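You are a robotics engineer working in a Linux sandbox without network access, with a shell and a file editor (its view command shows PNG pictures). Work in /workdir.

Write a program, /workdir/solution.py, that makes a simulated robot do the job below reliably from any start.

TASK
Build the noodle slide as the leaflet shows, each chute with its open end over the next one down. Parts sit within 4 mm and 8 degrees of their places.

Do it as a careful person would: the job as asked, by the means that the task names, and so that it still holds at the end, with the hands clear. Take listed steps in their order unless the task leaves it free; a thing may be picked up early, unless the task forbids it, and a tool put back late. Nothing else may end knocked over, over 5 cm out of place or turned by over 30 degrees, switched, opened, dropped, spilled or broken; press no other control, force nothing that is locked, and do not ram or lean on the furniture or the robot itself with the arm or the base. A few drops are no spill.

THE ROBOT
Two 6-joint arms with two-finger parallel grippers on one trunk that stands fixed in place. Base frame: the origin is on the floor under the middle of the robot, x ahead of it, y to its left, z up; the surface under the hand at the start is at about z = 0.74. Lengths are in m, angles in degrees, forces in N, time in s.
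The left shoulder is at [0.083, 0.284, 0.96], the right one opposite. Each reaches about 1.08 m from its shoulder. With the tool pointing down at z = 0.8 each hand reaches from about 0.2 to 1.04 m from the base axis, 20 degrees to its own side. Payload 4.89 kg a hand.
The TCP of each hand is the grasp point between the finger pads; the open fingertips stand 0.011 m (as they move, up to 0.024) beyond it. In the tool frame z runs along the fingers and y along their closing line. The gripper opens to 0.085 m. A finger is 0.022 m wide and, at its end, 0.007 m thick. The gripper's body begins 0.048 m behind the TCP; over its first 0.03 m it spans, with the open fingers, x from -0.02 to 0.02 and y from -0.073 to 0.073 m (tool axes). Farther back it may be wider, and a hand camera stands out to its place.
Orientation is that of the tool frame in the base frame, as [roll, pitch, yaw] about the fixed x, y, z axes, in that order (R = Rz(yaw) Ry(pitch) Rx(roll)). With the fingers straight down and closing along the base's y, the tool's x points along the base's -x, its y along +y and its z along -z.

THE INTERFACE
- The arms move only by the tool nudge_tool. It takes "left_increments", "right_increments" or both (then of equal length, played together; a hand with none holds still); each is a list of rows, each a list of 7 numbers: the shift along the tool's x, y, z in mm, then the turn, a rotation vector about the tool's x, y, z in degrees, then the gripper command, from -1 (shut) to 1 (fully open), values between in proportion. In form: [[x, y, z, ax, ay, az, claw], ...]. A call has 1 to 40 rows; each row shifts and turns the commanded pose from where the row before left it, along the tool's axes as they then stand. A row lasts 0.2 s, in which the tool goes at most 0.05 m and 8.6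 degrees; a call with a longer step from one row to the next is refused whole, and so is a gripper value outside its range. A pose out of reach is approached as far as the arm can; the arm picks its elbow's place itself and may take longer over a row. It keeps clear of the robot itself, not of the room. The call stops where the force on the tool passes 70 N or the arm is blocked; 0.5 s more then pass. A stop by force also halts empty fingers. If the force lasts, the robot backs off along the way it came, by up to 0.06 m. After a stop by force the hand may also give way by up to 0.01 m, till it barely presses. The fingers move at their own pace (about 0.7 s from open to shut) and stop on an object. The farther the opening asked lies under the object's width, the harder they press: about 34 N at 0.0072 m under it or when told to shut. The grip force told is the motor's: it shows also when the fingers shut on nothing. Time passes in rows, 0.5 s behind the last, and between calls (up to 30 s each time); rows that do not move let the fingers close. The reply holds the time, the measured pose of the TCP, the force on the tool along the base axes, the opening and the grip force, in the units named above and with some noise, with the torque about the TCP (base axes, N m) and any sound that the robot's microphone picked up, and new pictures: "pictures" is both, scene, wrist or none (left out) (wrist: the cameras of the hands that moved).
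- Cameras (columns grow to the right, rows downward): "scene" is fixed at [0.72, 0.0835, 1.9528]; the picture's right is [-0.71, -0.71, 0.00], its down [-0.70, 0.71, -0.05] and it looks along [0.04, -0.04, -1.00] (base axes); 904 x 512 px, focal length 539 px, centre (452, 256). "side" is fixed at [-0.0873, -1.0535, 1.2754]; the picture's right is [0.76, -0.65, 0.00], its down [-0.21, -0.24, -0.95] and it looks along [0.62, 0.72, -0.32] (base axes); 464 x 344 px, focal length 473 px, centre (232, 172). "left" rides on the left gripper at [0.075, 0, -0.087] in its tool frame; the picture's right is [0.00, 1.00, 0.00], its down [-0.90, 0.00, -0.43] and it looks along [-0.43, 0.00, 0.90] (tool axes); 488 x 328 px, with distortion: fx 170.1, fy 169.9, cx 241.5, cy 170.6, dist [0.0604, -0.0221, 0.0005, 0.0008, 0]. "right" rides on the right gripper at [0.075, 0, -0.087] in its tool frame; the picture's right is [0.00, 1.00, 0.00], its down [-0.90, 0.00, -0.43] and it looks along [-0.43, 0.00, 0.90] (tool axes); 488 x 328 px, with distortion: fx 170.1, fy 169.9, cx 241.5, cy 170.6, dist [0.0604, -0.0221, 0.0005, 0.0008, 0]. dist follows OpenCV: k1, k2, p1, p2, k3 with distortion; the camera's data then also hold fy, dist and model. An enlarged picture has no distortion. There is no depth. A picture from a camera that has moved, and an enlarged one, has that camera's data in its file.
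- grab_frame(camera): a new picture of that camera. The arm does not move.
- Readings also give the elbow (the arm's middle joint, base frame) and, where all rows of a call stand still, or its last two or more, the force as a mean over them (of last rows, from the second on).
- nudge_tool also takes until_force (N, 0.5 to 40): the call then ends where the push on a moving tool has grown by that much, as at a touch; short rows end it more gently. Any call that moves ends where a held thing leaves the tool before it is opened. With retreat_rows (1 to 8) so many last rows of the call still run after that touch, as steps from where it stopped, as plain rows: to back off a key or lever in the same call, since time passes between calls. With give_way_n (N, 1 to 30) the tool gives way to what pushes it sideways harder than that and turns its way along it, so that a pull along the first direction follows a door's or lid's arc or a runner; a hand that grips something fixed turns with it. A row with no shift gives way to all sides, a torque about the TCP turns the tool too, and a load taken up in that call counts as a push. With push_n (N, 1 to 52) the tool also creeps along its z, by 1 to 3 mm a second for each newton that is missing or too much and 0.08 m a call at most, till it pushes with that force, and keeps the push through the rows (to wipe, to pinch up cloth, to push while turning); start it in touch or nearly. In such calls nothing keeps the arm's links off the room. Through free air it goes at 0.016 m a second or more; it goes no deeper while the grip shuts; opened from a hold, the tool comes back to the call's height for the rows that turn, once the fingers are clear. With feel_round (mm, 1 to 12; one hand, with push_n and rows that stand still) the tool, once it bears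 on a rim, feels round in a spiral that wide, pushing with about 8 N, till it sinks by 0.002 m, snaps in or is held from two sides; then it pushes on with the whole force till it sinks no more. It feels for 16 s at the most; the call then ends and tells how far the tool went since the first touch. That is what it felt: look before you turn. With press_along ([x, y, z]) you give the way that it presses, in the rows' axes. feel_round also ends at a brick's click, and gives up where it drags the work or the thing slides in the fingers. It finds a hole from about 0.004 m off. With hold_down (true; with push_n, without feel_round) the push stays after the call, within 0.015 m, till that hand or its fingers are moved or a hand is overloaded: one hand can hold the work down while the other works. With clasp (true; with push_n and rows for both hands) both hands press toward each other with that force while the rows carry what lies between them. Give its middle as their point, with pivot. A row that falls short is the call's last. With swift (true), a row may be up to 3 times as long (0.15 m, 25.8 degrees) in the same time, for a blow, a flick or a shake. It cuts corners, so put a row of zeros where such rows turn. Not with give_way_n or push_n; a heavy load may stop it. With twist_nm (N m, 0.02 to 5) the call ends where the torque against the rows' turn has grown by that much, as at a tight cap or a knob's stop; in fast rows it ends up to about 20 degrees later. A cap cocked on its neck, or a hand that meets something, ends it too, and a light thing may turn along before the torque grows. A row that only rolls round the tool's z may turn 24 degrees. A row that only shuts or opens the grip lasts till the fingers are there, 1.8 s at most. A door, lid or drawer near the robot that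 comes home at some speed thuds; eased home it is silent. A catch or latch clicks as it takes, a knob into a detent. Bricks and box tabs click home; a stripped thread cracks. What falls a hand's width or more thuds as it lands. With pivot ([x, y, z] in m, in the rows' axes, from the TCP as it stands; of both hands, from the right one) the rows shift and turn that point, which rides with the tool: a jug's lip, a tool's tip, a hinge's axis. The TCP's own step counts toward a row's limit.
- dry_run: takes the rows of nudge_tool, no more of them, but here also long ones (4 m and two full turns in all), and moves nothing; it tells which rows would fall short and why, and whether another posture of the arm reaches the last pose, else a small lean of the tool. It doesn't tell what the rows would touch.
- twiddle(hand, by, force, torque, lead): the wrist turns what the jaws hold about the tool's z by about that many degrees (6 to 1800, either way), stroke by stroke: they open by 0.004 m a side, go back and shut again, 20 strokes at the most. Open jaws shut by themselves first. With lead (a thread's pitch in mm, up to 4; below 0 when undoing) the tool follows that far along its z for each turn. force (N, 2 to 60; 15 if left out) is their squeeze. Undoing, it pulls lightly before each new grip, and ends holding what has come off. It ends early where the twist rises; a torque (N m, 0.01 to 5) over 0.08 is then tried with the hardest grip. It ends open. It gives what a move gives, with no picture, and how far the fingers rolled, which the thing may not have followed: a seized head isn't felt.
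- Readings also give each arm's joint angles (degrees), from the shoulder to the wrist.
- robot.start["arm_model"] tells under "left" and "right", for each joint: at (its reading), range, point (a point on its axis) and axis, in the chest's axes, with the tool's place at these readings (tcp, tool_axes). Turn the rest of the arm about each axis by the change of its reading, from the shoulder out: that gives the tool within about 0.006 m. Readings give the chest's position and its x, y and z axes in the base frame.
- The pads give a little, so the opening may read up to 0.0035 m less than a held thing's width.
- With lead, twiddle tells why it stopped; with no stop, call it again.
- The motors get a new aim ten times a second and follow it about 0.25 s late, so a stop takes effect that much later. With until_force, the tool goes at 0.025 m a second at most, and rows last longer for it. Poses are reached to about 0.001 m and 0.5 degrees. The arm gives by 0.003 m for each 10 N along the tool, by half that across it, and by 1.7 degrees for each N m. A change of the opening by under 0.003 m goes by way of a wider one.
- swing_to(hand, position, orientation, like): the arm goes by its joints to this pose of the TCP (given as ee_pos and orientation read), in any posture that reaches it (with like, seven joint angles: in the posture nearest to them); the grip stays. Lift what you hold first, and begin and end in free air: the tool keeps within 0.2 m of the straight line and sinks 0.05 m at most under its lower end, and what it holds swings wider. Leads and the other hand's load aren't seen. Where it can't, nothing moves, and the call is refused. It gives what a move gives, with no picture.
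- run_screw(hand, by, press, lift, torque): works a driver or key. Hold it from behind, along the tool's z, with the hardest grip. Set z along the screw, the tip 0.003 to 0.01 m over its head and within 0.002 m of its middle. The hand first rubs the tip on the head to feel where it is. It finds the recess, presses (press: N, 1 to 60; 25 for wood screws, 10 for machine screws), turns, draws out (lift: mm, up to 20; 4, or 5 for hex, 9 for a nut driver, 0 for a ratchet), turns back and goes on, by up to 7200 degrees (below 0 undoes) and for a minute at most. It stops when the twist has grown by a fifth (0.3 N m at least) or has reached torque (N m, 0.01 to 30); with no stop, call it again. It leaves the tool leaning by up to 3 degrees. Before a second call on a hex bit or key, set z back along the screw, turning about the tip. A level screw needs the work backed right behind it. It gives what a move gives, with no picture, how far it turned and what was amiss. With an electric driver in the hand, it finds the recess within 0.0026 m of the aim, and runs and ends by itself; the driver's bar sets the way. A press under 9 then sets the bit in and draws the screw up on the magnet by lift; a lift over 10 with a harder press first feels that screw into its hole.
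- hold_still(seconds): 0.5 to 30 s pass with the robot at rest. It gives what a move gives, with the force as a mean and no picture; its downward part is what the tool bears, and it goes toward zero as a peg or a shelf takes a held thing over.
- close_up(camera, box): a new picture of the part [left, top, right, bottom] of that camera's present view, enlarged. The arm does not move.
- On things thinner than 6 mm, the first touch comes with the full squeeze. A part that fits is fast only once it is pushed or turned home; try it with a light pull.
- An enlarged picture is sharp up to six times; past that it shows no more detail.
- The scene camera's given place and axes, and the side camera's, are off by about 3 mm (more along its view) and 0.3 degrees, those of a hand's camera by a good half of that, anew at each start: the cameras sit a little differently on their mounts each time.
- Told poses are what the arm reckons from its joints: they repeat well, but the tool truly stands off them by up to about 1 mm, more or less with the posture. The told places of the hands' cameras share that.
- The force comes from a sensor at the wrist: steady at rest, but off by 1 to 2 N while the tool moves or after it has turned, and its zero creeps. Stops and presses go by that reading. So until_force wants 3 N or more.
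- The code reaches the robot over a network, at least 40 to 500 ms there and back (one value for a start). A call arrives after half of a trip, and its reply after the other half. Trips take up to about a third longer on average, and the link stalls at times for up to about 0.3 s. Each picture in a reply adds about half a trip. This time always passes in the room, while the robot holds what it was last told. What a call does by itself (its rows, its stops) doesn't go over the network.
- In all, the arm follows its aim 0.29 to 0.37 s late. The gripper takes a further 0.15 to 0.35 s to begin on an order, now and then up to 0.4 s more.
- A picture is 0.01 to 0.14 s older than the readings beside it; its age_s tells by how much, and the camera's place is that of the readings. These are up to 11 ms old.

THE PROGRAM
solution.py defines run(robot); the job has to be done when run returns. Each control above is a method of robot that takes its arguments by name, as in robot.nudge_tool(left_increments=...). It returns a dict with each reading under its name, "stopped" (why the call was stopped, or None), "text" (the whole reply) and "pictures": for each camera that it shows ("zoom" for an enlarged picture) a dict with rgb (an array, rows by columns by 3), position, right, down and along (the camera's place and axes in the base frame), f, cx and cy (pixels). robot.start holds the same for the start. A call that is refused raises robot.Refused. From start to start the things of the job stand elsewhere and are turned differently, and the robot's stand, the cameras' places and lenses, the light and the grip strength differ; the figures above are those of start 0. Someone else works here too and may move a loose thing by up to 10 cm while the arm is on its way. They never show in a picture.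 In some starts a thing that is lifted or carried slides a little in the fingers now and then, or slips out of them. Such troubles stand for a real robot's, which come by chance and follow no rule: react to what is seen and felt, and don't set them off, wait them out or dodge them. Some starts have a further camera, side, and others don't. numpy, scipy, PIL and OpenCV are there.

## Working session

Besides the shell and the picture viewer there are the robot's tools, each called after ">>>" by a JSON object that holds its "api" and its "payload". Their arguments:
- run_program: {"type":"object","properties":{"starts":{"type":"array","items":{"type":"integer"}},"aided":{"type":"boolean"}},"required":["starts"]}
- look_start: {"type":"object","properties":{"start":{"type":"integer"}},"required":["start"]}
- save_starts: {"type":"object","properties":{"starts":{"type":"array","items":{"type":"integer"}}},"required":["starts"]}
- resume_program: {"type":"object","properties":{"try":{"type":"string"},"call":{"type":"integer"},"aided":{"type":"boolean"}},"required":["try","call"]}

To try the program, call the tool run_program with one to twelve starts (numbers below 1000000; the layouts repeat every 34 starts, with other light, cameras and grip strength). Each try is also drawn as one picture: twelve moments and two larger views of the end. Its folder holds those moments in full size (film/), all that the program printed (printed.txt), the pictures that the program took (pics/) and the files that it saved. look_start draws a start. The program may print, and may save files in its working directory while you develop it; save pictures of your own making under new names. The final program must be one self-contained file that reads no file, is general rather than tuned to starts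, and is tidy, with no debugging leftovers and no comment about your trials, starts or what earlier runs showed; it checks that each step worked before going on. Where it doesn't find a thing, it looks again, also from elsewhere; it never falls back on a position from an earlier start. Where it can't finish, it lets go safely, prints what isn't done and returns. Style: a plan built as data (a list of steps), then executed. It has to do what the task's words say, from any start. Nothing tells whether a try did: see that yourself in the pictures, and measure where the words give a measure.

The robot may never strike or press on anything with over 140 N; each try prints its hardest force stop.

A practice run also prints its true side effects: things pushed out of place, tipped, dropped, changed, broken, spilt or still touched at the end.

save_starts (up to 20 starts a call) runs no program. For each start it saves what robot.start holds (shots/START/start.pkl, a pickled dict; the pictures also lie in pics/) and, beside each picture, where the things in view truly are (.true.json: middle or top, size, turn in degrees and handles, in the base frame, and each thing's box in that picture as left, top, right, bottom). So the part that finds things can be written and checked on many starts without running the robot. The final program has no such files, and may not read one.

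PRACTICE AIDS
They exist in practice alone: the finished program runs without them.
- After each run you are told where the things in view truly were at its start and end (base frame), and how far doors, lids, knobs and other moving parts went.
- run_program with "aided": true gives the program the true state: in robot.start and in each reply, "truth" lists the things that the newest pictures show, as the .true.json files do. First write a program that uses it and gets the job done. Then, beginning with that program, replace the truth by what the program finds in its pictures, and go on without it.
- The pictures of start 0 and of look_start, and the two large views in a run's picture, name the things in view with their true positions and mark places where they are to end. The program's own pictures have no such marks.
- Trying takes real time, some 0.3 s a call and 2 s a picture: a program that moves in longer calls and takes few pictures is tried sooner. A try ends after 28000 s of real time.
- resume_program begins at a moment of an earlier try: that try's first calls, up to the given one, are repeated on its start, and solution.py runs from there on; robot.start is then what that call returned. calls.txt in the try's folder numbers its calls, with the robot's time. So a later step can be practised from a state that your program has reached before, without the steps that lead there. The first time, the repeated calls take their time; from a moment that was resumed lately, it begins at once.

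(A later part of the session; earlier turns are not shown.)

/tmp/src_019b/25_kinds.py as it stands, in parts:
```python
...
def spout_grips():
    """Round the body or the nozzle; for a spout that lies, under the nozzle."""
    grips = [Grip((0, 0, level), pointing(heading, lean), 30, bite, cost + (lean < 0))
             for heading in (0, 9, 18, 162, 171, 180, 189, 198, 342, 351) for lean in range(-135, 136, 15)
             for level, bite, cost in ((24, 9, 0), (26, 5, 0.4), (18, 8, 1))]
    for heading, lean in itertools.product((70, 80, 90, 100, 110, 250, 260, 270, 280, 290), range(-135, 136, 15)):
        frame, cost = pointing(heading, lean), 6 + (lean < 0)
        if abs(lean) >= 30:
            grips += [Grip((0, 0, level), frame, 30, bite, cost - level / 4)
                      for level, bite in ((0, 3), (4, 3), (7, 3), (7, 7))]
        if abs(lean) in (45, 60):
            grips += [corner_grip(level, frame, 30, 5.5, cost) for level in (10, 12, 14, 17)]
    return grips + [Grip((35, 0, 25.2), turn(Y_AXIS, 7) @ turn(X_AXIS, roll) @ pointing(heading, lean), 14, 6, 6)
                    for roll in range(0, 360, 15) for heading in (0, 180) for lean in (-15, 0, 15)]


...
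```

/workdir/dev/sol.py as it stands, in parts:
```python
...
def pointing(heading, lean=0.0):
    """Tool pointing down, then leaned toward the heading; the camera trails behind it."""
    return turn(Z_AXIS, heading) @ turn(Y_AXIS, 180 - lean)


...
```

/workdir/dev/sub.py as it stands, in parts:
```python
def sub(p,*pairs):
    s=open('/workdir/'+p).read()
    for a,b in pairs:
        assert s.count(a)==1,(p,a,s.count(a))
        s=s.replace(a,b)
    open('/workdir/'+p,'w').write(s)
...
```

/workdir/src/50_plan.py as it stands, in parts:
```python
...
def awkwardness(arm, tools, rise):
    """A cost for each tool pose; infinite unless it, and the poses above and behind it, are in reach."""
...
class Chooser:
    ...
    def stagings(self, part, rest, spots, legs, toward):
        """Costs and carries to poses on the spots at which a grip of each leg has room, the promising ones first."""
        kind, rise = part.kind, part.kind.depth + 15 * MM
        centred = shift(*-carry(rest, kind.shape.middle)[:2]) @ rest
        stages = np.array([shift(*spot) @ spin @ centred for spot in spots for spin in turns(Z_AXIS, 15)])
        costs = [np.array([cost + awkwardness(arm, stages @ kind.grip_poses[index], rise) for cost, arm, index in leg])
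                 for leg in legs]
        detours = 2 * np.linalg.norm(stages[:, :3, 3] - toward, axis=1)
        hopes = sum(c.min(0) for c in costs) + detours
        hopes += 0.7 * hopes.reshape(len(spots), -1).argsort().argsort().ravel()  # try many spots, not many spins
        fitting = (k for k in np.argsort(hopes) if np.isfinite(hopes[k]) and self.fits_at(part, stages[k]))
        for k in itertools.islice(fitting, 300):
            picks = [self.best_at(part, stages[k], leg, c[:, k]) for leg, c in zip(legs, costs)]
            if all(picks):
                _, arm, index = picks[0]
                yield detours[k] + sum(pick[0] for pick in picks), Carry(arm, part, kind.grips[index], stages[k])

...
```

```bash
cd /workdir && tail -24 runs/020_start108/log.txt | cut -c1-220; echo ....; grep -n -i -B12 -A8 "between\|survey" runs/020_start117/log.txt | sed -n 20,60p | cut -c1-200
```

```text
 390   704   hold [0.75, 0.76] False w40.0 [-0.0 -0.7 -0.0 | -0.3 -1.1 -0.4] loose [-0.1 -1.3 -0.2 | -2.3 -0.8 0.6] ERR [ 0.5 -1.3 -1.2] y-0.7 t1.1/3
 395   714   lower short 1.2 off [1.2 -0.0 1.2 | 0.1 -0.3 -0.1] F [0.5, 1.3, 2.7]
 399   719 BUILT 8 chute second peg [0.7] [-0.3 0.2 0.1 | 0.3 0.2 -0.1] ERR [ 0.3 -2.1 -0.9] y-0.3 t0.0/0
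 399   719   choose 1.0s ('right', 'spout', '(824.2 -572.7 741.8 y24.5 t0.0)', 'w30 c0.0 slant 0', '(744.2 130.7 740.0 y-105.0 t0.0)')
 402   730   inspect 1 [0.67, 0.67] (827.4 -572.5 739.9 y24.4 t0.1) ERR [-0.8 -0.7 -0.1] y-0.6 t0.1/0
 402   730   choose 1.0s ('right', 'spout', '(827.4 -572.5 739.9 y24.4 t0.1)', 'w30 c0.0 slant 0', '(744.2 130.7 740.0 y-105.0 t0.0)')
 410   744   took w29.5 [-1.2 0.0 0.4 | -0.0 -0.2 0.2]
 413   756   hold [0.71, 0.71] False w29.5 [-0.9 -0.6 1.1 | 0.4 0.4 1.1] loose [-1.1 -0.6 1.3 | 0.9 0.3 1.3] ERR [-0.7 -0.5 -0.4] y-0.4 t0.5/0
 414   758   lower short 11.6 off [-1.2 1.5 11.6 | -0.1 -0.1 0.1] F [-0.2, 0.4, 0.3]
 414   758 SETBACK the spout met something on its way down [] (747.3 129.1 771.3 y-106.6 t0.9)
 420   772 put away
 427   780 audit [0.85, 0.87, 0.79, 0.82, 0.62, 0.69, 0.59] 15
 427   780 survey 2s base (875.4 -54.1 739.8 y-91.4 t0.0) leaflet (1042.6 -13.3 746.8 y-1.0 t1.2) missing [] built 15 odd []
 427   780   choose 0.0s ('left', 'spout', '(748.5 129.2 739.5 y-120.1 t0.1)', 'w30 c0.4 slant 45', False)
 433   798   inspect 3 [0.48, 0.35, 0.61, 0.61, 0.53, 0.3, 0.27, 0.54, 0.3, 0.3, 0.61, 0.61, 0.55, 0.55, 0.54, 0.54, 0.61] (748.0 129.8 740.2 y-120.2 t1.2) ERR [-0.3  0.4 -0.1] y-0.2 t1.2/0
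 433   798   choose 0.0s ('left', 'spout', '(748.0 129.8 740.2 y-120.2 t1.2)', 'w30 c0.4 slant 44', False)
 441   820   took w30.1 [-0.3 0.0 -1.1 | 0.0 0.2 0.0]
 444   827   seat [0.51, 0.49, 0.76] base (875.8 -51.4 739.6 y-91.3 t0.0) [-132.5 80.3 194.0 | -0.0 0.0 -0.7]
 445   827   hold [0.58, 0.56] 0.58 w30.1 [-0.1 -0.1 -1.1 | 0.1 0.3 -0.4] loose [-0.4 -0.1 -5.7 | 1.6 11.1 -1.3] ERR [ 0.2  1.2 -0.6] y-0.1 t0.7/1
 450   837   lower short 0.0 off [0.4 -0.3 0.0 | -0.0 0.1 -0.1] F [-0.5, 0.4, 2.7]
 454   842 BUILT 9 spout first peg [0.69] [-0.1 -0.5 0.0 | -0.9 -0.3 -0.7] ERR [ 0.8  1.6 -0.4] y0.7 t0.0/0
 461   848 audit [0.67, 0.82, 0.87, 0.8, 0.82, 0.7, 0.62] 16
 461   848 survey 2s base (875.5 -53.9 739.8 y-91.4 t0.0) leaflet (1042.6 -13.4 746.8 y-1.0 t1.2) missing [] built 16 odd []
 461   848 END cpu 59 built 16
....
113- 370   700 BUILT 6 chute fourth peg [0.93] [0.6 0.1 0.6 | 0.5 0.4 -0.2] ERR [-0.1 -0.8 -0.9] y-0.2 t0.0/0
114- 370   700   choose 0.0s ('right', 'chute', '(941.5 -654.2 742.8 y-173.6 t0.0)', 'w40 c0.4 slant 17', False)
115- 372   705   inspect 1 [0.75, 0.75] (941.4 -655.6 740.6 y-173.7 t0.1) ERR [-1.3 -1.1 -0.1] y0.3 t0.1/0
116- 372   705   choose 0.0s ('right', 'chute', '(941.4 -655.6 740.6 y-173.7 t0.1)', 'w40 c0.4 slant 17', False)
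117: 375   710 SETBACK the chute is not between the fingers [] (941.4 -655.6 740.6 y-173.7 t0.1)
118- 392   737 audit [0.75, 0.8, 0.68, 0.7, 0.66, 0.7, 0.74, 0.1] 13
119: 392   737 survey 3s base (885.2 -152.2 739.9 y-91.2 t0.0) leaflet (1075.8 -148.7 743.3 y2.7 t1.4) missing [] built 13 odd []
120- 392   737   choose 0.0s ('right', 'chute', '(970.3 -404.2 742.8 y-127.8 t0.2)', 'w40 c0.4 slant 17', False)
121- 394   742   inspect 1 [0.75, 0.75] (969.1 -404.0 744.4 y-127.7 t0.1) ERR [-1.2 -0.6 -0.3] y0.3 t0.1/0
122- 394   742   choose 0.0s ('right', 'chute', '(969.1 -404.0 744.4 y-127.7 t0.1)', 'w40 c0.4 slant 17', False)
123- 402   757   took w40.2 [-0.0 0.0 0.4 | -0.0 0.3 -0.3]
124- 405   762   seat [0.63, 0.63, 0.72] base (884.8 -152.0 740.1 y-91.2 t0.0) [65.0 80.6 122.0 | -0.0 0.0 -0.2]
125- 406   762   hold [0.7, 0.71] False w40.2 [0.0 -0.3 0.6 | 0.1 0.3 -0.4] loose [0.0 -0.2 0.6 | 0.4 0.3 -0.4] ERR [-0.5 -0.6  0.5] y-0.3 t0.4/0
126- 411   772   lower short 0.2 off [-0.0 0.3 0.2 | 0.0 0.1 0.0] F [0.7, -0.8, 3.1]
127- 415   778 BUILT 7 chute third peg [0.67] [-0.3 -0.1 -0.2 | 0.1 0.2 -0.1] ERR [-0.1 -1.2 -0.5] y-0.2 t0.0/0
--
148- 472   891   hold [0.61, 0.67] 0.71 w13.3 [-1.2 -0.2 6.1 | 3.5 -4.8 -2.9] loose [-1.2 -0.2 6.1 | 3.5 -4.8 -2.9] ERR [ 1.1  3.6 -2.8] y4.5 t4.9/1
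149- 477   900   lower short 10.1 off [-1.1 0.5 10.1 | 0.3 0.2 -0.1] F [0.0, -0.5, 0.8]
150- 481   904   seat [0.63, 0.63, 0.74] base (884.9 -152.5 739.8 y-91.4 t0.0) [-132.6 80.6 194.0 | -0.0 0.0 0.2]
151- 482   904   hold [0.71, 0.66] False w13.3 [-1.1 -0.2 6.0 | 3.6 -5.0 -2.7] loose [-0.9 -0.1 5.8 | 4.0 -5.0 -2.8] ERR [ 1.2  2.5 -2.9] y3.9 t0.2/3
152- 487   914   lower short 10.5 off [-0.5 0.7 10.5 | 0.4 0.3 0.0] F [-0.1, -0.2, 1.1]
153- 491   917   seat [0.62, 0.62, 0.72] base (885.2 -152.3 739.9 y-91.4 t0.0) [-132.5 80.7 194.0 | -0.0 0.0 0.2]
154- 492   917   hold [0.69, 0.7] False w13.3 [-1.0 -0.2 6.1 | 3.7 -5.1 -2.7] loose [-1.2 -0.0 6.4 | 4.2 -5.4 -2.8] ERR [ 2.1  2.9 -3.3] y4.4 t0.2/3
155- 497   926   lower short 10.5 off [-0.8 0.4 10.5 | 0.3 -0.0 0.1] F [0.2, -0.4, 1.7]
156- 501   933   lower short 10.3 off [-0.5 0.1 10.3 | 0.1 0.4 0.2] F [-0.2, -0.3, 1.2]
157- 505   940   lower short -0.7 off [-0.4 -0.3 -0.7 | -0.1 -0.2 0.2] F [-0.1, 0.6, 0.5]
158- 509   946 BUILT 9 spout first peg [0.69] [-0.1 0.2 -0.8 | -0.7 -0.7 -3.3] ERR [ 0.4 -0.5 -0.1] y2.6 t0.0/0
159- 519   953 audit [0.69, 0.85, 0.87, 0.76, 0.8, 0.69, 0.75] 16
160: 519   953 survey 2s base (885.2 -152.2 739.9 y-91.2 t0.0) leaflet (1075.8 -148.8 743.3 y2.6 t1.4) missing [] built 16 odd []
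161- 519   953 END cpu 68 built 16
```

```bash
cd /workdir && ls runs/020_start108 | head; sed -n '411,421p' runs/020_start108/calls.txt | cut -c1-400; cat src/40_arm.py | sed -n 34,105p; cat dev/debug.py | head -70
```

```text
calls.txt
film
film.png
log.txt
looks.pkl
pics
printed.txt
solution.py
411 752.8 s nudge_tool
412 755.9 s nudge_tool
413 755.9 s close_up
414 758.0 s nudge_tool
415 760.1 s nudge_tool
416 762.0 s nudge_tool
417 766.5 s nudge_tool
418 768.0 s nudge_tool
419 769.6 s nudge_tool
420 771.5 s nudge_tool
421 779.8 s nudge_tool


class Arm:
    """One arm with its gripper and camera."""

    def __init__(self, robot, side):
        self.robot, self.side = robot, side
        self.linkage = Linkage(robot.start, side)
        self.opening, self.load, self.grip, self.way_out = FULL_OPENING, None, None, None
        self.read(robot.start)
        self.lens = robot.start['pictures'][side]
        self.eye = inverse(self.pose) @ View(self.lens).told
        self.mount, self.gains, self.calibrated = np.eye(4), np.ones(3), False
        self.rest = shift(0.4, 0.42 * self.linkage.sign, 1.0) @ pointing(0)
        self.wall = math.inf  # the y of the wall along the table's left edge, once that is seen

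    def read(self, reply):
        self.pose = shift(*reply[self.side + '_ee_pos'])
        self.pose[:3, :3] = Rotation.from_euler('xyz', reply[self.side + '_orientation'], degrees=True).as_matrix()
        self.width = reply[self.side + '_grip_width']

    def holds(self):
        return self.width > max(self.grip.width - 15 * MM, 0.8 * MM)

    def send(self, twists, **options):
        """Play rows of motion; tells whether a touch ended them."""
        claw = min(2 * self.opening / FULL_OPENING - 1, 1)
        rows = [[*map(float, twist[:3] / MM), *map(float, np.degrees(twist[3:])), float(claw)] for twist in twists]
        for first in range(0, len(rows), 40):
            reply = self.robot.nudge_tool(**{self.side + '_increments': rows[first:first + 40]}, **options)
            self.read(reply)
            if self.load and not self.holds():
                raise Setback(f'the {self.load.kind.name} is not in the fingers')
            if reply['stopped'] and 'as was asked' not in reply['stopped']:
                raise Setback(f'the {self.side} arm was stopped: {reply["stopped"]}')
            if reply['stopped']:
                return True
        return False

    def follow(self, poses, stride=30 * MM, pause=1, **options):
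        """Go straight from pose to pose, and stay for some rows at the last."""
        twists, here = [], self.pose
        for pose in poses:
            distance, angle = gap(here, pose)
            count = max(1, math.ceil(distance / stride), math.ceil(angle / 7.5))
            steps = [between(here, pose, k / count) for k in range(count + 1)]
            twists += [to_twist(inverse(a) @ b) for a, b in zip(steps, steps[1:])]
            here = pose
        return self.send(twists + [np.zeros(6)] * pause, **options)

    def set_opening(self, opening):
        self.opening = opening
        self.send([np.zeros(6)] * 2)

    def look(self, points=None, past_load=False):
        """A picture just wide enough for the points, blind where the hand is in the way."""
        size = np.array(self.lens['rgb'].shape[1::-1], float)
        middle, span = size / 2, size
        if points is not None:
            local = carry(inverse(self.pose @ self.eye), points)
            flat = np.clip(local[:, :2] / np.maximum(local[:, 2:], 0.01), -1.5, 1.5)
            pixels = flat * self.lens['f'] + (self.lens['cx'], self.lens['cy'])
            span = size * np.clip(((np.ptp(pixels, axis=0) * 1.1 + 24) / size).max(), 1 / 5, 1)
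            middle = np.clip((pixels.min(0) + pixels.max(0)) / 2, span / 2, size - span / 2)
        reply = self.robot.close_up(camera=self.side, box=np.r_[middle - span / 2, middle + span / 2].round().tolist())
        view = View(reply['pictures']['zoom'], self.mount, self.gains)
        self.pose = view.told @ inverse(self.eye)
        view.paint(view.blind, Gripper.at(self.width).hulls[:-1], self.pose)
        if past_load and self.load:
            view.paint(view.blind, self.load.shape.hulls, self.load.pose)
        view.blind = cv2.dilate(view.blind, np.ones((3, 3)), iterations=round(view.f / 60))
        return view


# ======== development logging (not part of the final program)
import time as _time, traceback as _tb, pickle as _pickle
_S = {'t': 0, 'n': 0, 'truth': {}, 'force': {}}
def _d(P): return '(%.1f %.1f %.1f y%.1f t%.1f)' % (*(P[:3, 3] * 1000), math.degrees(math.atan2(P[1, 0], P[0, 0])), tilt_of(P))
def _tw(T):
    t = to_twist(T); return '[%.1f %.1f %.1f | %.1f %.1f %.1f]' % (*(t[:3] * 1000), *np.degrees(t[3:]))
_LOG = []; _LOOKS = []
def _log(*a):
    line = ' '.join(['%4d %5.0f' % (_S['n'], _S['t']), *map(str, a)]); _LOG.append(line)
    if a[0] in ('END',): print(line[:150])
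    open('log.txt', 'a').write(line + '\n')
class _Robot:
    def __init__(s, r): s._r = r; s.start = r.start; s.Refused = r.Refused
    def __getattr__(s, name):
        f = getattr(s._r, name)
        def g(**k):
            _S['n'] += 1
            r = f(**k); _S['t'] = r.get('time_s', _S['t'])
            for side in ('left', 'right'):
                if side + '_contact_force' in r: _S['force'][side] = r[side + '_contact_force']
            if r.get('truth'): _S['truth'] = r['truth']
            if r.get('stopped') and 'as much as was asked' not in r['stopped']: _log('   stopped:', r['stopped'])
            if 'sound' in r.get('text', '') or 'heard' in r.get('text', ''): _log('   text:', [l for l in r['text'].split('\n') if 'sound' in l or 'heard' in l])
            return r
        return g
def _true(thing):
    c = [t for t in _S['truth'] or [] if t['name'].endswith(thing.kind.name)]
    if not c: return ''
    t = min(c, key=lambda t: np.linalg.norm(thing.middle - t['centre'])); P = thing.pose
    dy = (math.degrees(math.atan2(P[1, 0], P[0, 0])) - t['yaw'] + 180) % 360 - 180
    if thing.kind.height: dy = (dy + 45) % 90 - 45
    return 'ERR %s y%.1f t%.1f/%d' % (np.round((thing.middle - t['centre']) * 1000, 1), dy, tilt_of(P), t['tilt'])
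def _wrap(cls, name, after):
    f = getattr(cls, name)
    def g(self, *a, **k):
        _S['q'] = []; t = _time.process_time(); r = f(self, *a, **k); after(self, r, _time.process_time() - t, *a); return r
    setattr(cls, name, g)
_refine = refine
def refine(*a, **k):
    r = _refine(*a, **k); _S.setdefault('q', []).append(round(float(r[0]), 2)); _S['lastq'] = _S.get('lastq', [])[-3:] + [r]; return r
_wrap(Job, 'survey', lambda s, r, t: _log('survey %.0fs' % t, 'base', _d(s.base.pose), 'leaflet', s.leaflet and _d(s.leaflet.pose), 'missing', [k.name for k in KINDS if s.missing(k)], 'built', len(s.built), 'odd', [(p.kind.name, _d(p.pose), _true(p)) for p in s.loose if tilt_of(p.pose) > 3 or s.on_base(p.middle)]))
_wrap(Job, 'calibrate', lambda s, r, t: _log('mounts', *[_tw(a.mount) for a in s.arms], _tw(s.scene_mount), [a.gains.round(2) for a in s.arms]))
_wrap(Job, 'choose', lambda s, r, t, *a: _log('  choose %.1fs' % t, r and (r.arm.side, r.part.kind.name, _d(r.part.pose), 'w%d c%.1f slant %.0f' % (r.grip.width * 1000, r.grip.cost, 180 - tilt_of(r.part.pose @ r.grip.pose)), r.stage is not None and _d(r.stage))))
_wrap(Job, 'inspect', lambda s, r, t, arm, p: _log('  inspect', r and len(r), _S['q'], _d(p.pose), _true(p)))
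_wrap(Job, 'examine', lambda s, r, t, p: _log('  examine', p.kind.name, r, len(_S['q']), max(_S['q'], default=0), _d(p.pose), _true(p)))
_wrap(Job, 'take_down', lambda s, r, t, p: _log('take down', r, len(s.built)))
_wrap(Job, 'take', lambda s, r, t, arm, p, g, v: _log('  took w%.1f' % (arm.width * 1000), _tw(p.local @ g.pose)))
_wrap(Job, 'check_hold', lambda s, r, t, arm: _log('  hold', _S['q'][:2], len(_S['q']) > 2 and max(_S['q']), 'w%.1f' % (arm.width * 1000), _tw(arm.load.local @ arm.grip.pose), 'loose', _tw(inverse(arm.pose) @ _S['lastq'][-1][1] @ arm.grip.pose), _true(arm.load)))
_wrap(Job, 'measure_seat', lambda s, r, t, arm, st: _log('  seat', _S['q'], 'base', _d(s.base.pose), r is not None and _tw(inverse(s.base.pose) @ r @ turn(Z_AXIS, -st.facing))))
_wrap(Job, 'lower', lambda s, r, t, arm, goal, d: _log('  lower short %.1f' % (r * 1000), 'off', _tw(inverse(goal) @ arm.load.pose), 'F', _S['force'][arm.side]))
_wrap(Job, 'confirm', lambda s, r, t, arm, st, p: _log('BUILT', st.number, st.kind.name, st.site, _S['q'], _tw(inverse(s.place_of(st)) @ _S['lastq'][-1][1]), _true(p)))
_wrap(Job, 'audit', lambda s, r, t: _log('audit', _S['q'], len(s.built)))
_wrap(Job, 'put_away', lambda s, r, t, arm: _log('put away'))
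_wrap(Job, 'set_down', lambda s, r, t, arm, st: _log('  set down', _d(st)))
_guarded = guarded
def guarded(action, *a):
    def inner(*a):
        try: return action(*a)
        except Setback: raise
        except Exception: _log('CRASH', _tb.format_exc()); print(_tb.format_exc()[-400:]); raise
    return _guarded(inner, *a)
_init = Setback.__init__
def _setback(self, *a):
    _init(self, *a); _log('SETBACK', *a, _S.get('q', [])[:4], _S.get('lastq') and _d(_S['lastq'][-1][1]))
Setback.__init__ = _setback
_run = run
def run(robot):
    t = _time.process_time()
```

View /workdir/runs/020_start108/film.png

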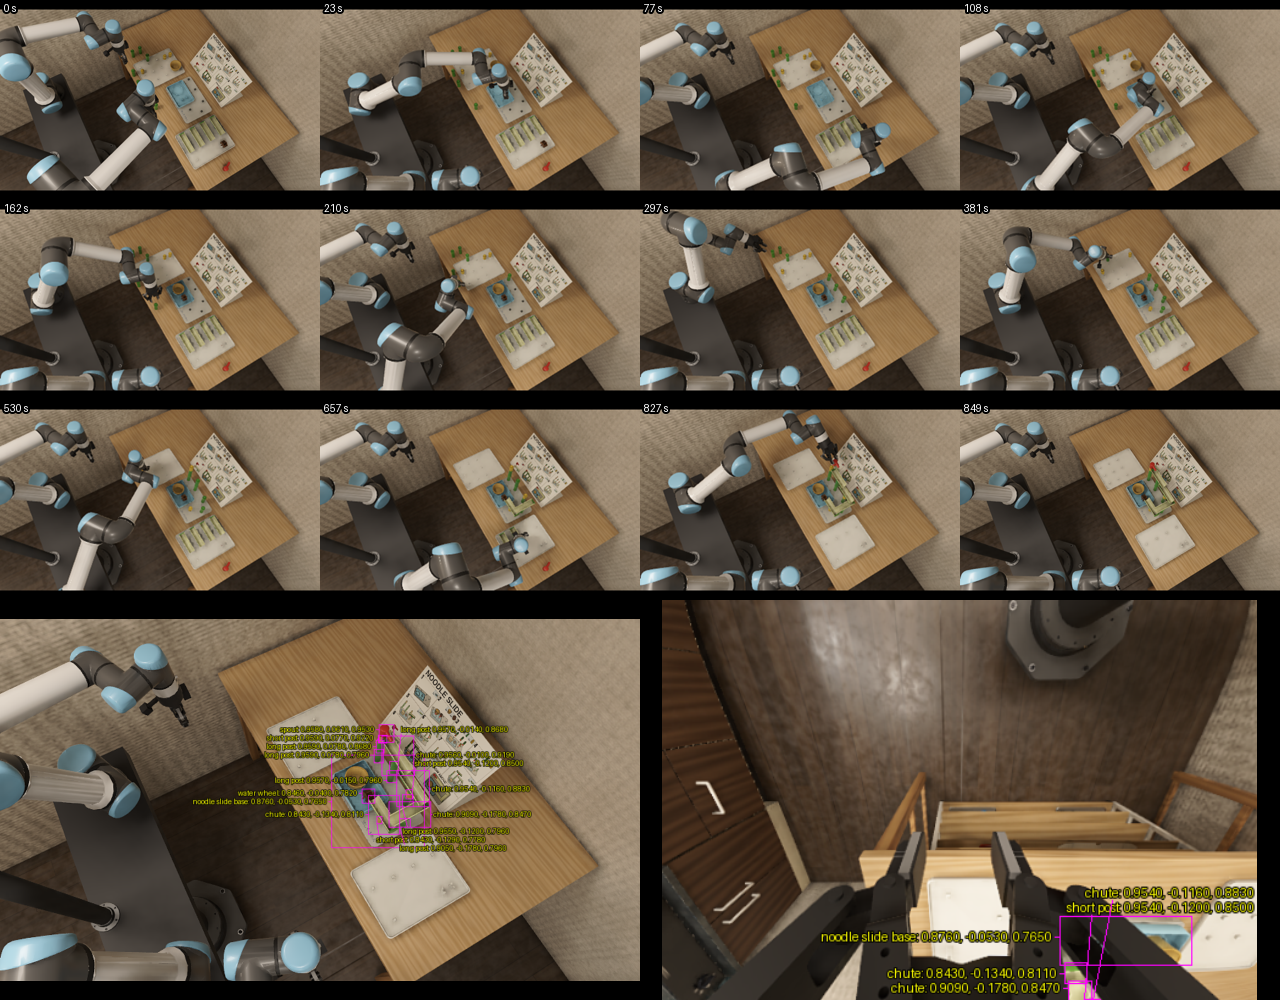

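```bash
cd /workdir && cat > dev/e.py <<'E'
from sub import *
sub('src/50_plan.py',
("""        costs = [np.array([cost + awkwardness(arm, stages @ kind.grip_poses[index], rise) for cost, arm, index in leg])
                 for leg in legs]
""","""        costs = [np.array([cost + kind.grip_costs[index] / 2 + awkwardness(arm, stages @ kind.grip_poses[index], rise)
                           for cost, arm, index in leg]) for leg in legs]
"""))
sub('src/25_kinds.py',("pointing(heading, lean), 14, 6, 6)","pointing(heading, lean), 14, 6, 8)"))
E
cd dev && python3 e.py && cd .. && dev/build.sh && (python3 dev/plan_test.py 6 0 2 4 8 10 12 14 16 18 > /tmp/a.txt 2>&1 & python3 dev/plan_test.py 15 1 3 5 7 9 11 13 17 19 > /tmp/b.txt 2>&1; wait; cat /tmp/a.txt /tmp/b.txt)
```

```text
ok 1.0
6 ok 63s | ch:r33/w40/c2 sp:r0>(736,101)
0 ok 61s | ch:r33/w40/c2 sp:l0>(756,111)
2 ok 69s | ch:r16>(691,-20) sp:r0>(690,178)
4 ok 53s |
8 ok 54s ch:r27/w6/c8>(949,-581) |
10 ok 52s |
12 ok 47s | sp:l0>(709,-1)
14 ok 46s | ch:r23/w5/c8 sp:r30>(706,186)
16 ok 49s ch:r45/w4/c6>(971,-515) |
18 ok 57s lo:l30>(845,430) |
15 ok 68s | sh:l30>(750,-159) sp:r0>(745,-44)
1 ok 67s |
3 ok 64s lo:l15>(980,515) ch:r45/w4/c6>(944,-424) | ch:r16/w4/c6 ch:l30/w40/c2 sp:r0>(695,179)
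5 ok 55s | ch:r19/w40/c5 sp:r0>(700,181)
7 ok 61s lo:l15>(920,485) | sp:r0>(684,120)
9 ok 59s | ch:r30>(696,-145) sp:r0>(689,-1)
11 ok 43s | ch:r30/w4/c7
13 ok 44s |
17 ok 61s | ch:r30>(648,71)
19 ok 44s |
```

```bash
cd /workdir && cat src/10_geom.py src/20_shapes.py src/22_robot.py
```

```text
"""Builds the noodle slide from its leaflet.

PLAN lists the leaflet's steps. The parts are found by fitting their shapes to the cameras' pictures. Each one is
measured from close by, carried to its seat, lowered under a force limit and checked in a picture. After any
setback the table is surveyed anew and the steps that are left are taken up again.
"""
import collections
import functools
import itertools
import math

import cv2
import numpy as np
from scipy.spatial import cKDTree
from scipy.spatial.transform import Rotation

MM = 0.001
X_AXIS, Y_AXIS, Z_AXIS = np.eye(3)


class Setback(Exception):
    """Something did not go as planned; the job looks round and tries again."""


# ---------------------------------------------------------------- poses

def shift(x=0.0, y=0.0, z=0.0):
    pose = np.eye(4)
    pose[:3, 3] = x, y, z
    return pose


def turn(axis, degrees):
    pose = np.eye(4)
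    pose[:3, :3] = cv2.Rodrigues(np.asarray(axis, float) * math.radians(degrees))[0]
    return pose


def inverse(pose):
    out = np.eye(4)
    out[:3, :3] = pose[:3, :3].T
    out[:3, 3] = -pose[:3, :3].T @ pose[:3, 3]
    return out


def carry(pose, points):
    return points @ pose[:3, :3].T + pose[:3, 3]


def from_twist(twist):
    pose = shift(*twist[:3])
    pose[:3, :3] = cv2.Rodrigues(np.array(twist[3:], float))[0]
    return pose


def to_twist(pose):
    return np.r_[pose[:3, 3], Rotation.from_matrix(pose[:3, :3]).as_rotvec()]


def gap(a, b):
    """Distance and angle (degrees) between two poses."""
    twist = to_twist(inverse(a) @ b)
    return np.linalg.norm(twist[:3]), math.degrees(np.linalg.norm(twist[3:]))


def between(a, b, share):
    """The pose that share of the straight way from a to b."""
    return a @ from_twist(to_twist(inverse(a) @ b) * share)


def unit(vectors):
    return vectors / (np.linalg.norm(vectors, axis=-1, keepdims=True) + 1e-12)


def tilt_of(pose):
    return math.degrees(math.acos(np.clip(pose[2, 2], -1, 1)))


def pointing(heading, lean=0.0):
    """Tool pointing down, then leaned toward the heading; the camera trails behind it."""
    return turn(Z_AXIS, heading) @ turn(Y_AXIS, 180 - lean)


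def spread(mm, degrees):
    """Standard deviations of a twist; each argument is one value or three."""
    return np.r_[np.broadcast_to(mm, 3) * MM, np.radians(np.broadcast_to(degrees, 3))]


# ---------------------------------------------------------------- shapes (drawn in mm)

OTHER, GREEN, PALE, YELLOW, RED, BROWN, BLUE, DARK, WHITE, WOOD = range(10)


def circle(radius, z, x=0.0, y=0.0, count=36):
    a = np.arange(count) * 2 * math.pi / count
    return np.c_[x + radius * np.cos(a), y + radius * np.sin(a), np.full(count, z)]


def oblong(x0, x1, y0, y1, z, corner=0.0):
    centres = [(x1 - corner, y1 - corner), (x0 + corner, y1 - corner),
               (x0 + corner, y0 + corner), (x1 - corner, y0 + corner)]
    steps = np.linspace(0, 1, 5) if corner else [0]
    return np.array([(x + corner * math.cos((k + s) * math.pi / 2),
                      y + corner * math.sin((k + s) * math.pi / 2), z)
                     for k, (x, y) in enumerate(centres) for s in steps])


def solid(rings, colour, pose=np.eye(4)):
    """Triangles of the closed body through the rings, and their colour."""
    rings = carry(pose, np.array(rings, float)) * MM
    ends = [np.broadcast_to(ring.mean(0), (1,) + ring.shape) for ring in (rings[0], rings[-1])]
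    rings = np.concatenate([ends[0], rings, ends[1]])
    onward = np.roll(rings, -1, 1)
    faces = np.concatenate([np.stack(corners, 2).reshape(-1, 3, 3) for corners in (
        (rings[:-1], onward[:-1], onward[1:]), (rings[:-1], onward[1:], rings[1:]))])
    areas = np.linalg.norm(np.cross(faces[:, 1] - faces[:, 0], faces[:, 2] - faces[:, 0]), axis=1)
    faces = faces[areas > 1e-12]
    return (faces if np.linalg.det(faces).sum() > 0 else faces[:, ::-1]), colour


def turned(profile, colour, pose=np.eye(4), count=36):
    return solid([circle(r, z, count=count) for r, z in profile], colour, pose)


def block(x0, x1, y0, y1, z0, z1, colour=OTHER, pose=np.eye(4)):
    return solid([oblong(x0, x1, y0, y1, z) for z in (z0, z1)], colour, pose)


class Shape:
    """Closed bodies with their faces, outward edges and a cloud of surface points."""

    def __init__(self, *bodies, spacing=4 * MM):
        self.faces = np.concatenate([faces for faces, _ in bodies])
        self.colours = np.concatenate([np.broadcast_to(c, len(f)) for f, c in bodies])
        cross = np.cross(self.faces[:, 1] - self.faces[:, 0], self.faces[:, 2] - self.faces[:, 0])
        self.normals = unit(cross)
        self.hulls = [np.unique(faces.reshape(-1, 3).round(6), axis=0) for faces, _ in bodies]
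        self.corners = np.concatenate(self.hulls)
        self.middle = (self.corners.min(0) + self.corners.max(0)) / 2
        self.radius = np.linalg.norm(self.corners - self.middle, axis=1).max()
        self.body = np.concatenate([np.full(len(f), k) for k, (f, _) in enumerate(bodies)])
        self.areas = np.linalg.norm(cross, axis=1) / 2
        self._find_edges()
        points = np.r_[self.edges[self.creased, 0], self.scatter(int(3 * self.areas.sum() / spacing ** 2))[0]]
        self.cloud = points[np.unique(np.floor(points / spacing), axis=0, return_index=True)[1]]

    def _find_edges(self):
        keys = np.round(self.faces * 1e6).astype(int).tolist()
        seen, ends, sides = {}, [], []
        for face, k in itertools.product(range(len(keys)), range(3)):
            a, b = tuple(keys[face][k]), tuple(keys[face][(k + 1) % 3])
            other = seen.pop((self.body[face], b, a), None)
            if other is None:
                seen[self.body[face], a, b] = face
            elif self.normals[face] @ self.normals[other] < 0.9995 and (
                    self.normals[face] @ (self.faces[other] - self.faces[face]).sum(0) < 0):
                line = np.linspace(a, b, 2 + int(math.dist(a, b) / 12000)) * 1e-6
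                ends += zip(line[:-1], line[1:])
                sides += [(face, other)] * (len(line) - 1)
        self.edges, self.sides = np.array(ends), np.array(sides)
        self.creased = np.prod(self.normals[self.sides], 1).sum(1) < 0.9

    def scatter(self, count):
        """Points spread evenly over the surface, and the faces that they lie on."""
        chosen = np.searchsorted(np.cumsum(self.areas), (np.arange(count) + 0.5) / count * self.areas.sum())
        shares = np.random.default_rng(0).dirichlet([1, 1, 1], count)
        return np.einsum('nk,nkj->nj', shares, self.faces[chosen]), chosen

    def patches(self, eye):
        """Colour and corners of each patch that faces the eye, in the order for painting them."""
        facing = (self.normals * (eye - self.faces[:, 0])).sum(1) > 0
        order = 10 * self.body - self.colours
        return [(-key % 10, self.faces[facing & (order == key)].reshape(-1, 3)) for key in np.unique(order[facing])]


class Assembly:
    """The edges and faces of several placed shapes, to be fitted as one."""

    def __init__(self, members):
        shapes = [shape for shape, _ in members]
        firsts = np.cumsum([0] + [len(shape.faces) for shape in shapes])
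        self.faces = np.concatenate([carry(pose, shape.faces) for shape, pose in members])
        self.edges = np.concatenate([carry(pose, shape.edges) for shape, pose in members])
        self.normals = np.concatenate([shape.normals @ pose[:3, :3].T for shape, pose in members])
        self.sides = np.concatenate([shape.sides + first for shape, first in zip(shapes, firsts)])
        self.colours = np.concatenate([shape.colours for shape in shapes])
        self.creased = np.concatenate([shape.creased for shape in shapes])
        self.middle = shapes[0].middle


def peg(x, y, z, colour):
    return solid([oblong(x - half, x + half, y - half, y + half, z + level)
                  for half, level in ((6, 0), (6, 10), (4, 12))], colour)


def post_shape(height, colour):
    profile = [(12.6, 0), (12.6, height - 8), (13.7, height - 7), (13, height - 6), (13, height)]
    return Shape(turned(profile, colour), peg(0, 0, height, colour))


def chute_shape():
    tipped = shift(0, 0, 34.3) @ turn(Y_AXIS, 3)
    arc = [(math.cos(a), -math.sin(a)) for a in np.radians(np.linspace(-7.3, 187.3, 15))]
    section = ((-66.6, 17), (-66.6, 20.4), (63.1, 20.4), (63.1, 17))
    faces, _ = solid([[(x, r * y, r * z) for x, r in section] for y, z in arc], GREEN, tipped)
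    outside = np.linalg.norm(carry(inverse(tipped), faces / MM)[..., 1:], axis=2).min(1) > 20
    end = solid([[(x, 20.7 * y, 20.7 * z) for y, z in arc] for x in (-70.8, -66.6)], GREEN, tipped)
    return Shape(turned([(13.2, 0), (13.2, 15)], GREEN), (faces, np.where(outside, GREEN, PALE)), end)


def spout_shape():
    return Shape(turned([(15, 0), (15, 35), (14, 36.3), (7.5, 37.6), (1, 38)], RED),
                 turned([(7, 13), (7, 47)], RED, shift(0, 0, 29.5) @ turn(Y_AXIS, 97), 24))


def cup_shape():
    return Shape(turned([(32, 0), (39, 37), (41.5, 37), (41.5, 41), (37.7, 41), (30, 3)], YELLOW, count=48))


def wheel_shape():
    profile = [(3, -24), (3, -13), (22, -13), (22, -11), (20.5, -11)]
    return Shape(turned(profile + [(r, -z) for r, z in profile[::-1]], BROWN, turn(X_AXIS, -90)))


def base_shape(sites):
    basin = [oblong(-146 + inset, 34 - inset, -101 + inset, 31 - inset, z, 12 - inset)
             for inset, z in ((0, 12), (0, 36.5), (2.7, 36.5), (2.7, 16))]
    bodies = [solid([oblong(-154.5, 154.5, -106.5, 106.5, z, 17.5) for z in (0, 13.3)], WHITE), solid(basin, BLUE),
              turned([(37.9, 15), (37.9, 20.7), (34.2, 20.7), (34.2, 15.5)], BLUE, shift(*sites['ring'][:2]), 48)]
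    bodies += [peg(*place, DARK) for site, place in sites.items() if site.endswith('peg')]
    forks = shift(*sites['forks'][:2])
    for ys in ((-19.5, -15.5), (15.5, 19.5)):
        bodies.append(block(-9, 9, *ys, 15, 39, BLUE, forks))
        bodies += [solid([oblong(*sorted((way * x, way * 9)), *ys, z) for x, z in ((3.4, 39), (3.4, 45), (6.9, 50))],
                         BLUE, forks) for way in (-1, 1)]
    return Shape(*bodies)


def leaflet_shape():
    card = solid([oblong(0, 297, -210, 210, z) for z in (-1, 0)], WHITE, shift(0, 0, 6) @ turn(Y_AXIS, -60))
    return Shape(card, spacing=9 * MM)

# ---------------------------------------------------------------- the robot's own geometry

def finger_tip(opening):
    """How far the fingertips stand beyond the TCP."""
    return (math.sqrt(57 ** 2 - (opening / MM / 2 - 5.7) ** 2) - 32.5) * MM


class Gripper:
    """Fingers, palm and camera in the tool frame, as six-sided bodies."""
    made = {}

    @classmethod
    def at(cls, opening):
        key = round(opening / MM)
        if key not in cls.made:
            cls.made[key] = cls(key)
        return cls.made[key]

    def __init__(self, opening):
        y, z = opening / 2, finger_tip(opening * MM) / MM
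        elbow = -68 - 0.3 * max(opening - 26, 0)
        finger = [(11, [(y, z), (y + 7, z), (y + 7, z - 37), (y, z - 37)]),
                  (8, [(y + 7, z - 6), (y + 13, z - 6), (y + 14, z - 37), (y + 7, z - 37)]),
                  (18, [(y + 1, z - 36), (y + 15, z - 36), (20, -80), (6, -74)]),
                  (14, [(y + 13, z - 32), (y + 33, z - 42), (73, elbow), (38, -88)])]
        bodies = [solid([[(x, side * b, c) for b, c in section] for x in (-half, half)], DARK)
                  for half, section in finger for side in (-1, 1)]
        bodies += [solid([oblong(-15, 15, -24, 24, -47), oblong(-28, 28, -43, 43, -82)], DARK),
                   block(-30, 30, -43, 43, -100, -82), block(-58, -30, -18, 18, -122, -81),
                   solid([oblong(66, 98, -15, 15, -83), oblong(30, 98, -15, 15, -122)], DARK)]
        self.faces = np.concatenate([faces for faces, _ in bodies[:-1]])
        self.hulls = [np.unique(faces.reshape(-1, 3), axis=0) for faces, _ in bodies]
        self.corners = np.concatenate(self.hulls)
        planes = []
        for (faces, _), hull in zip(bodies, self.hulls):
            normals = unit(np.cross(faces[:, 1] - faces[:, 0], faces[:, 2] - faces[:, 0]))
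            normals = np.resize(np.unique(normals.round(4), axis=0), (6, 3))
            planes.append(np.c_[normals, -(hull @ normals.T).max(0)])
        self.planes = np.array(planes).transpose(2, 1, 0).reshape(4, -1).astype(np.float32)

    def distances(self, points):
        """Least distance of any of the points from each body."""
        heights = points.astype(np.float32) @ self.planes[:3] + self.planes[3]
        return heights.reshape(-1, 6, len(self.hulls)).max(1).min(0, initial=1.0)


class Linkage:
    """Closed-form kinematics of one arm with its elbow up and its wrist outward."""

    def __init__(self, start, side):
        model = start['arm_model'][side]
        points, across = np.array(model['point']), np.array(model['axis'][1])
        flat = points - np.outer((points - points[0]) @ across, across)
        self.sign = 1 if side == 'left' else -1
        self.root = np.array(start['chest position']) + points[0]
        self.upper, self.fore = np.linalg.norm(flat[[3, 4]] - flat[[1, 3]], axis=1)
        self.link = abs((points[6] - points[4]) @ model['axis'][5])
        self.offset = (points[5] - points[0]) @ across
        self.length = (np.array(model['tcp']) - points[5]) @ model['tool_axes'][2]
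        self.limits = np.array(model['range'])[[0, 1, 3, 4, 5, 6]] + (4, -4)
        self.limits[2, 0], self.limits[4] = 12, (25, 155)

    def solve(self, poses):
        """Joint angles (degrees) for tool poses, and whether each is within reach."""
        x_tool, z_tool = poses[..., :3, 0], poses[..., :3, 2]
        wrist = poses[..., :3, 3] - self.length * z_tool - self.root
        radial = np.sqrt(np.maximum(wrist[..., 0] ** 2 + wrist[..., 1] ** 2 - self.offset ** 2, 1e-6))
        pan = np.arctan2(wrist[..., 1], wrist[..., 0]) - np.arctan2(self.offset, radial)
        out = np.stack([np.cos(pan), np.sin(pan), 0 * pan], -1)
        across = np.cross(Z_AXIS, out)
        link = unit(np.cross(z_tool, across))
        rise = np.arctan2(link[..., 2], (link * out).sum(-1))
        x, z = radial - self.link * np.cos(rise), wrist[..., 2] - self.link * np.sin(rise)
        elbow = np.arccos(np.clip((x * x + z * z - self.upper ** 2 - self.fore ** 2)
                                  / (2 * self.upper * self.fore), -1, 1))
        lift = np.arctan2(x, z) - np.arctan2(self.fore * np.sin(elbow), self.upper + self.fore * np.cos(elbow))
        sway = np.arcsin(np.clip((z_tool * across).sum(-1), -1, 1))
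        roll = np.arctan2((np.cross(link, x_tool) * z_tool).sum(-1), -(link * x_tool).sum(-1))
        joints = np.degrees(np.stack([-self.sign * pan, lift, elbow, lift + elbow + rise,
                                      math.pi / 2 + self.sign * sway, self.sign * roll], -1))
        return joints, ((joints >= self.limits[:, 0]) & (joints <= self.limits[:, 1])).all(-1)

    def place(self, joints):
        """Tool pose and the chain of points from shoulder to gripper for joint angles."""
        pan, lift, elbow, pitch, sway, roll = np.radians(joints)
        out = np.array([math.cos(pan), -self.sign * math.sin(pan), 0])
        across = np.array([-out[1], out[0], 0])
        upper, fore, link = (out * math.sin(a) + Z_AXIS * math.cos(a)
                             for a in (lift, lift + elbow, lift + elbow - pitch + math.pi / 2))
        down = Z_AXIS * -(link @ out) + out * link[2]
        z_tool = down * math.sin(sway) - self.sign * across * math.cos(sway)
        side = across * math.sin(sway) + self.sign * down * math.cos(sway)
        x_tool = -link * math.cos(roll) - self.sign * side * math.sin(roll)
        y_tool = side * math.cos(roll) - self.sign * link * math.sin(roll)
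        chain = np.cumsum([self.root + self.offset * across, self.upper * upper, -self.offset * across,
                           self.fore * fore, self.offset * across, self.link * link,
                           (self.length - 0.11) * z_tool], axis=0)
        pose = np.eye(4)
        pose[:3] = np.array([x_tool, y_tool, z_tool, chain[5] + self.length * z_tool]).T
        return pose, chain
```

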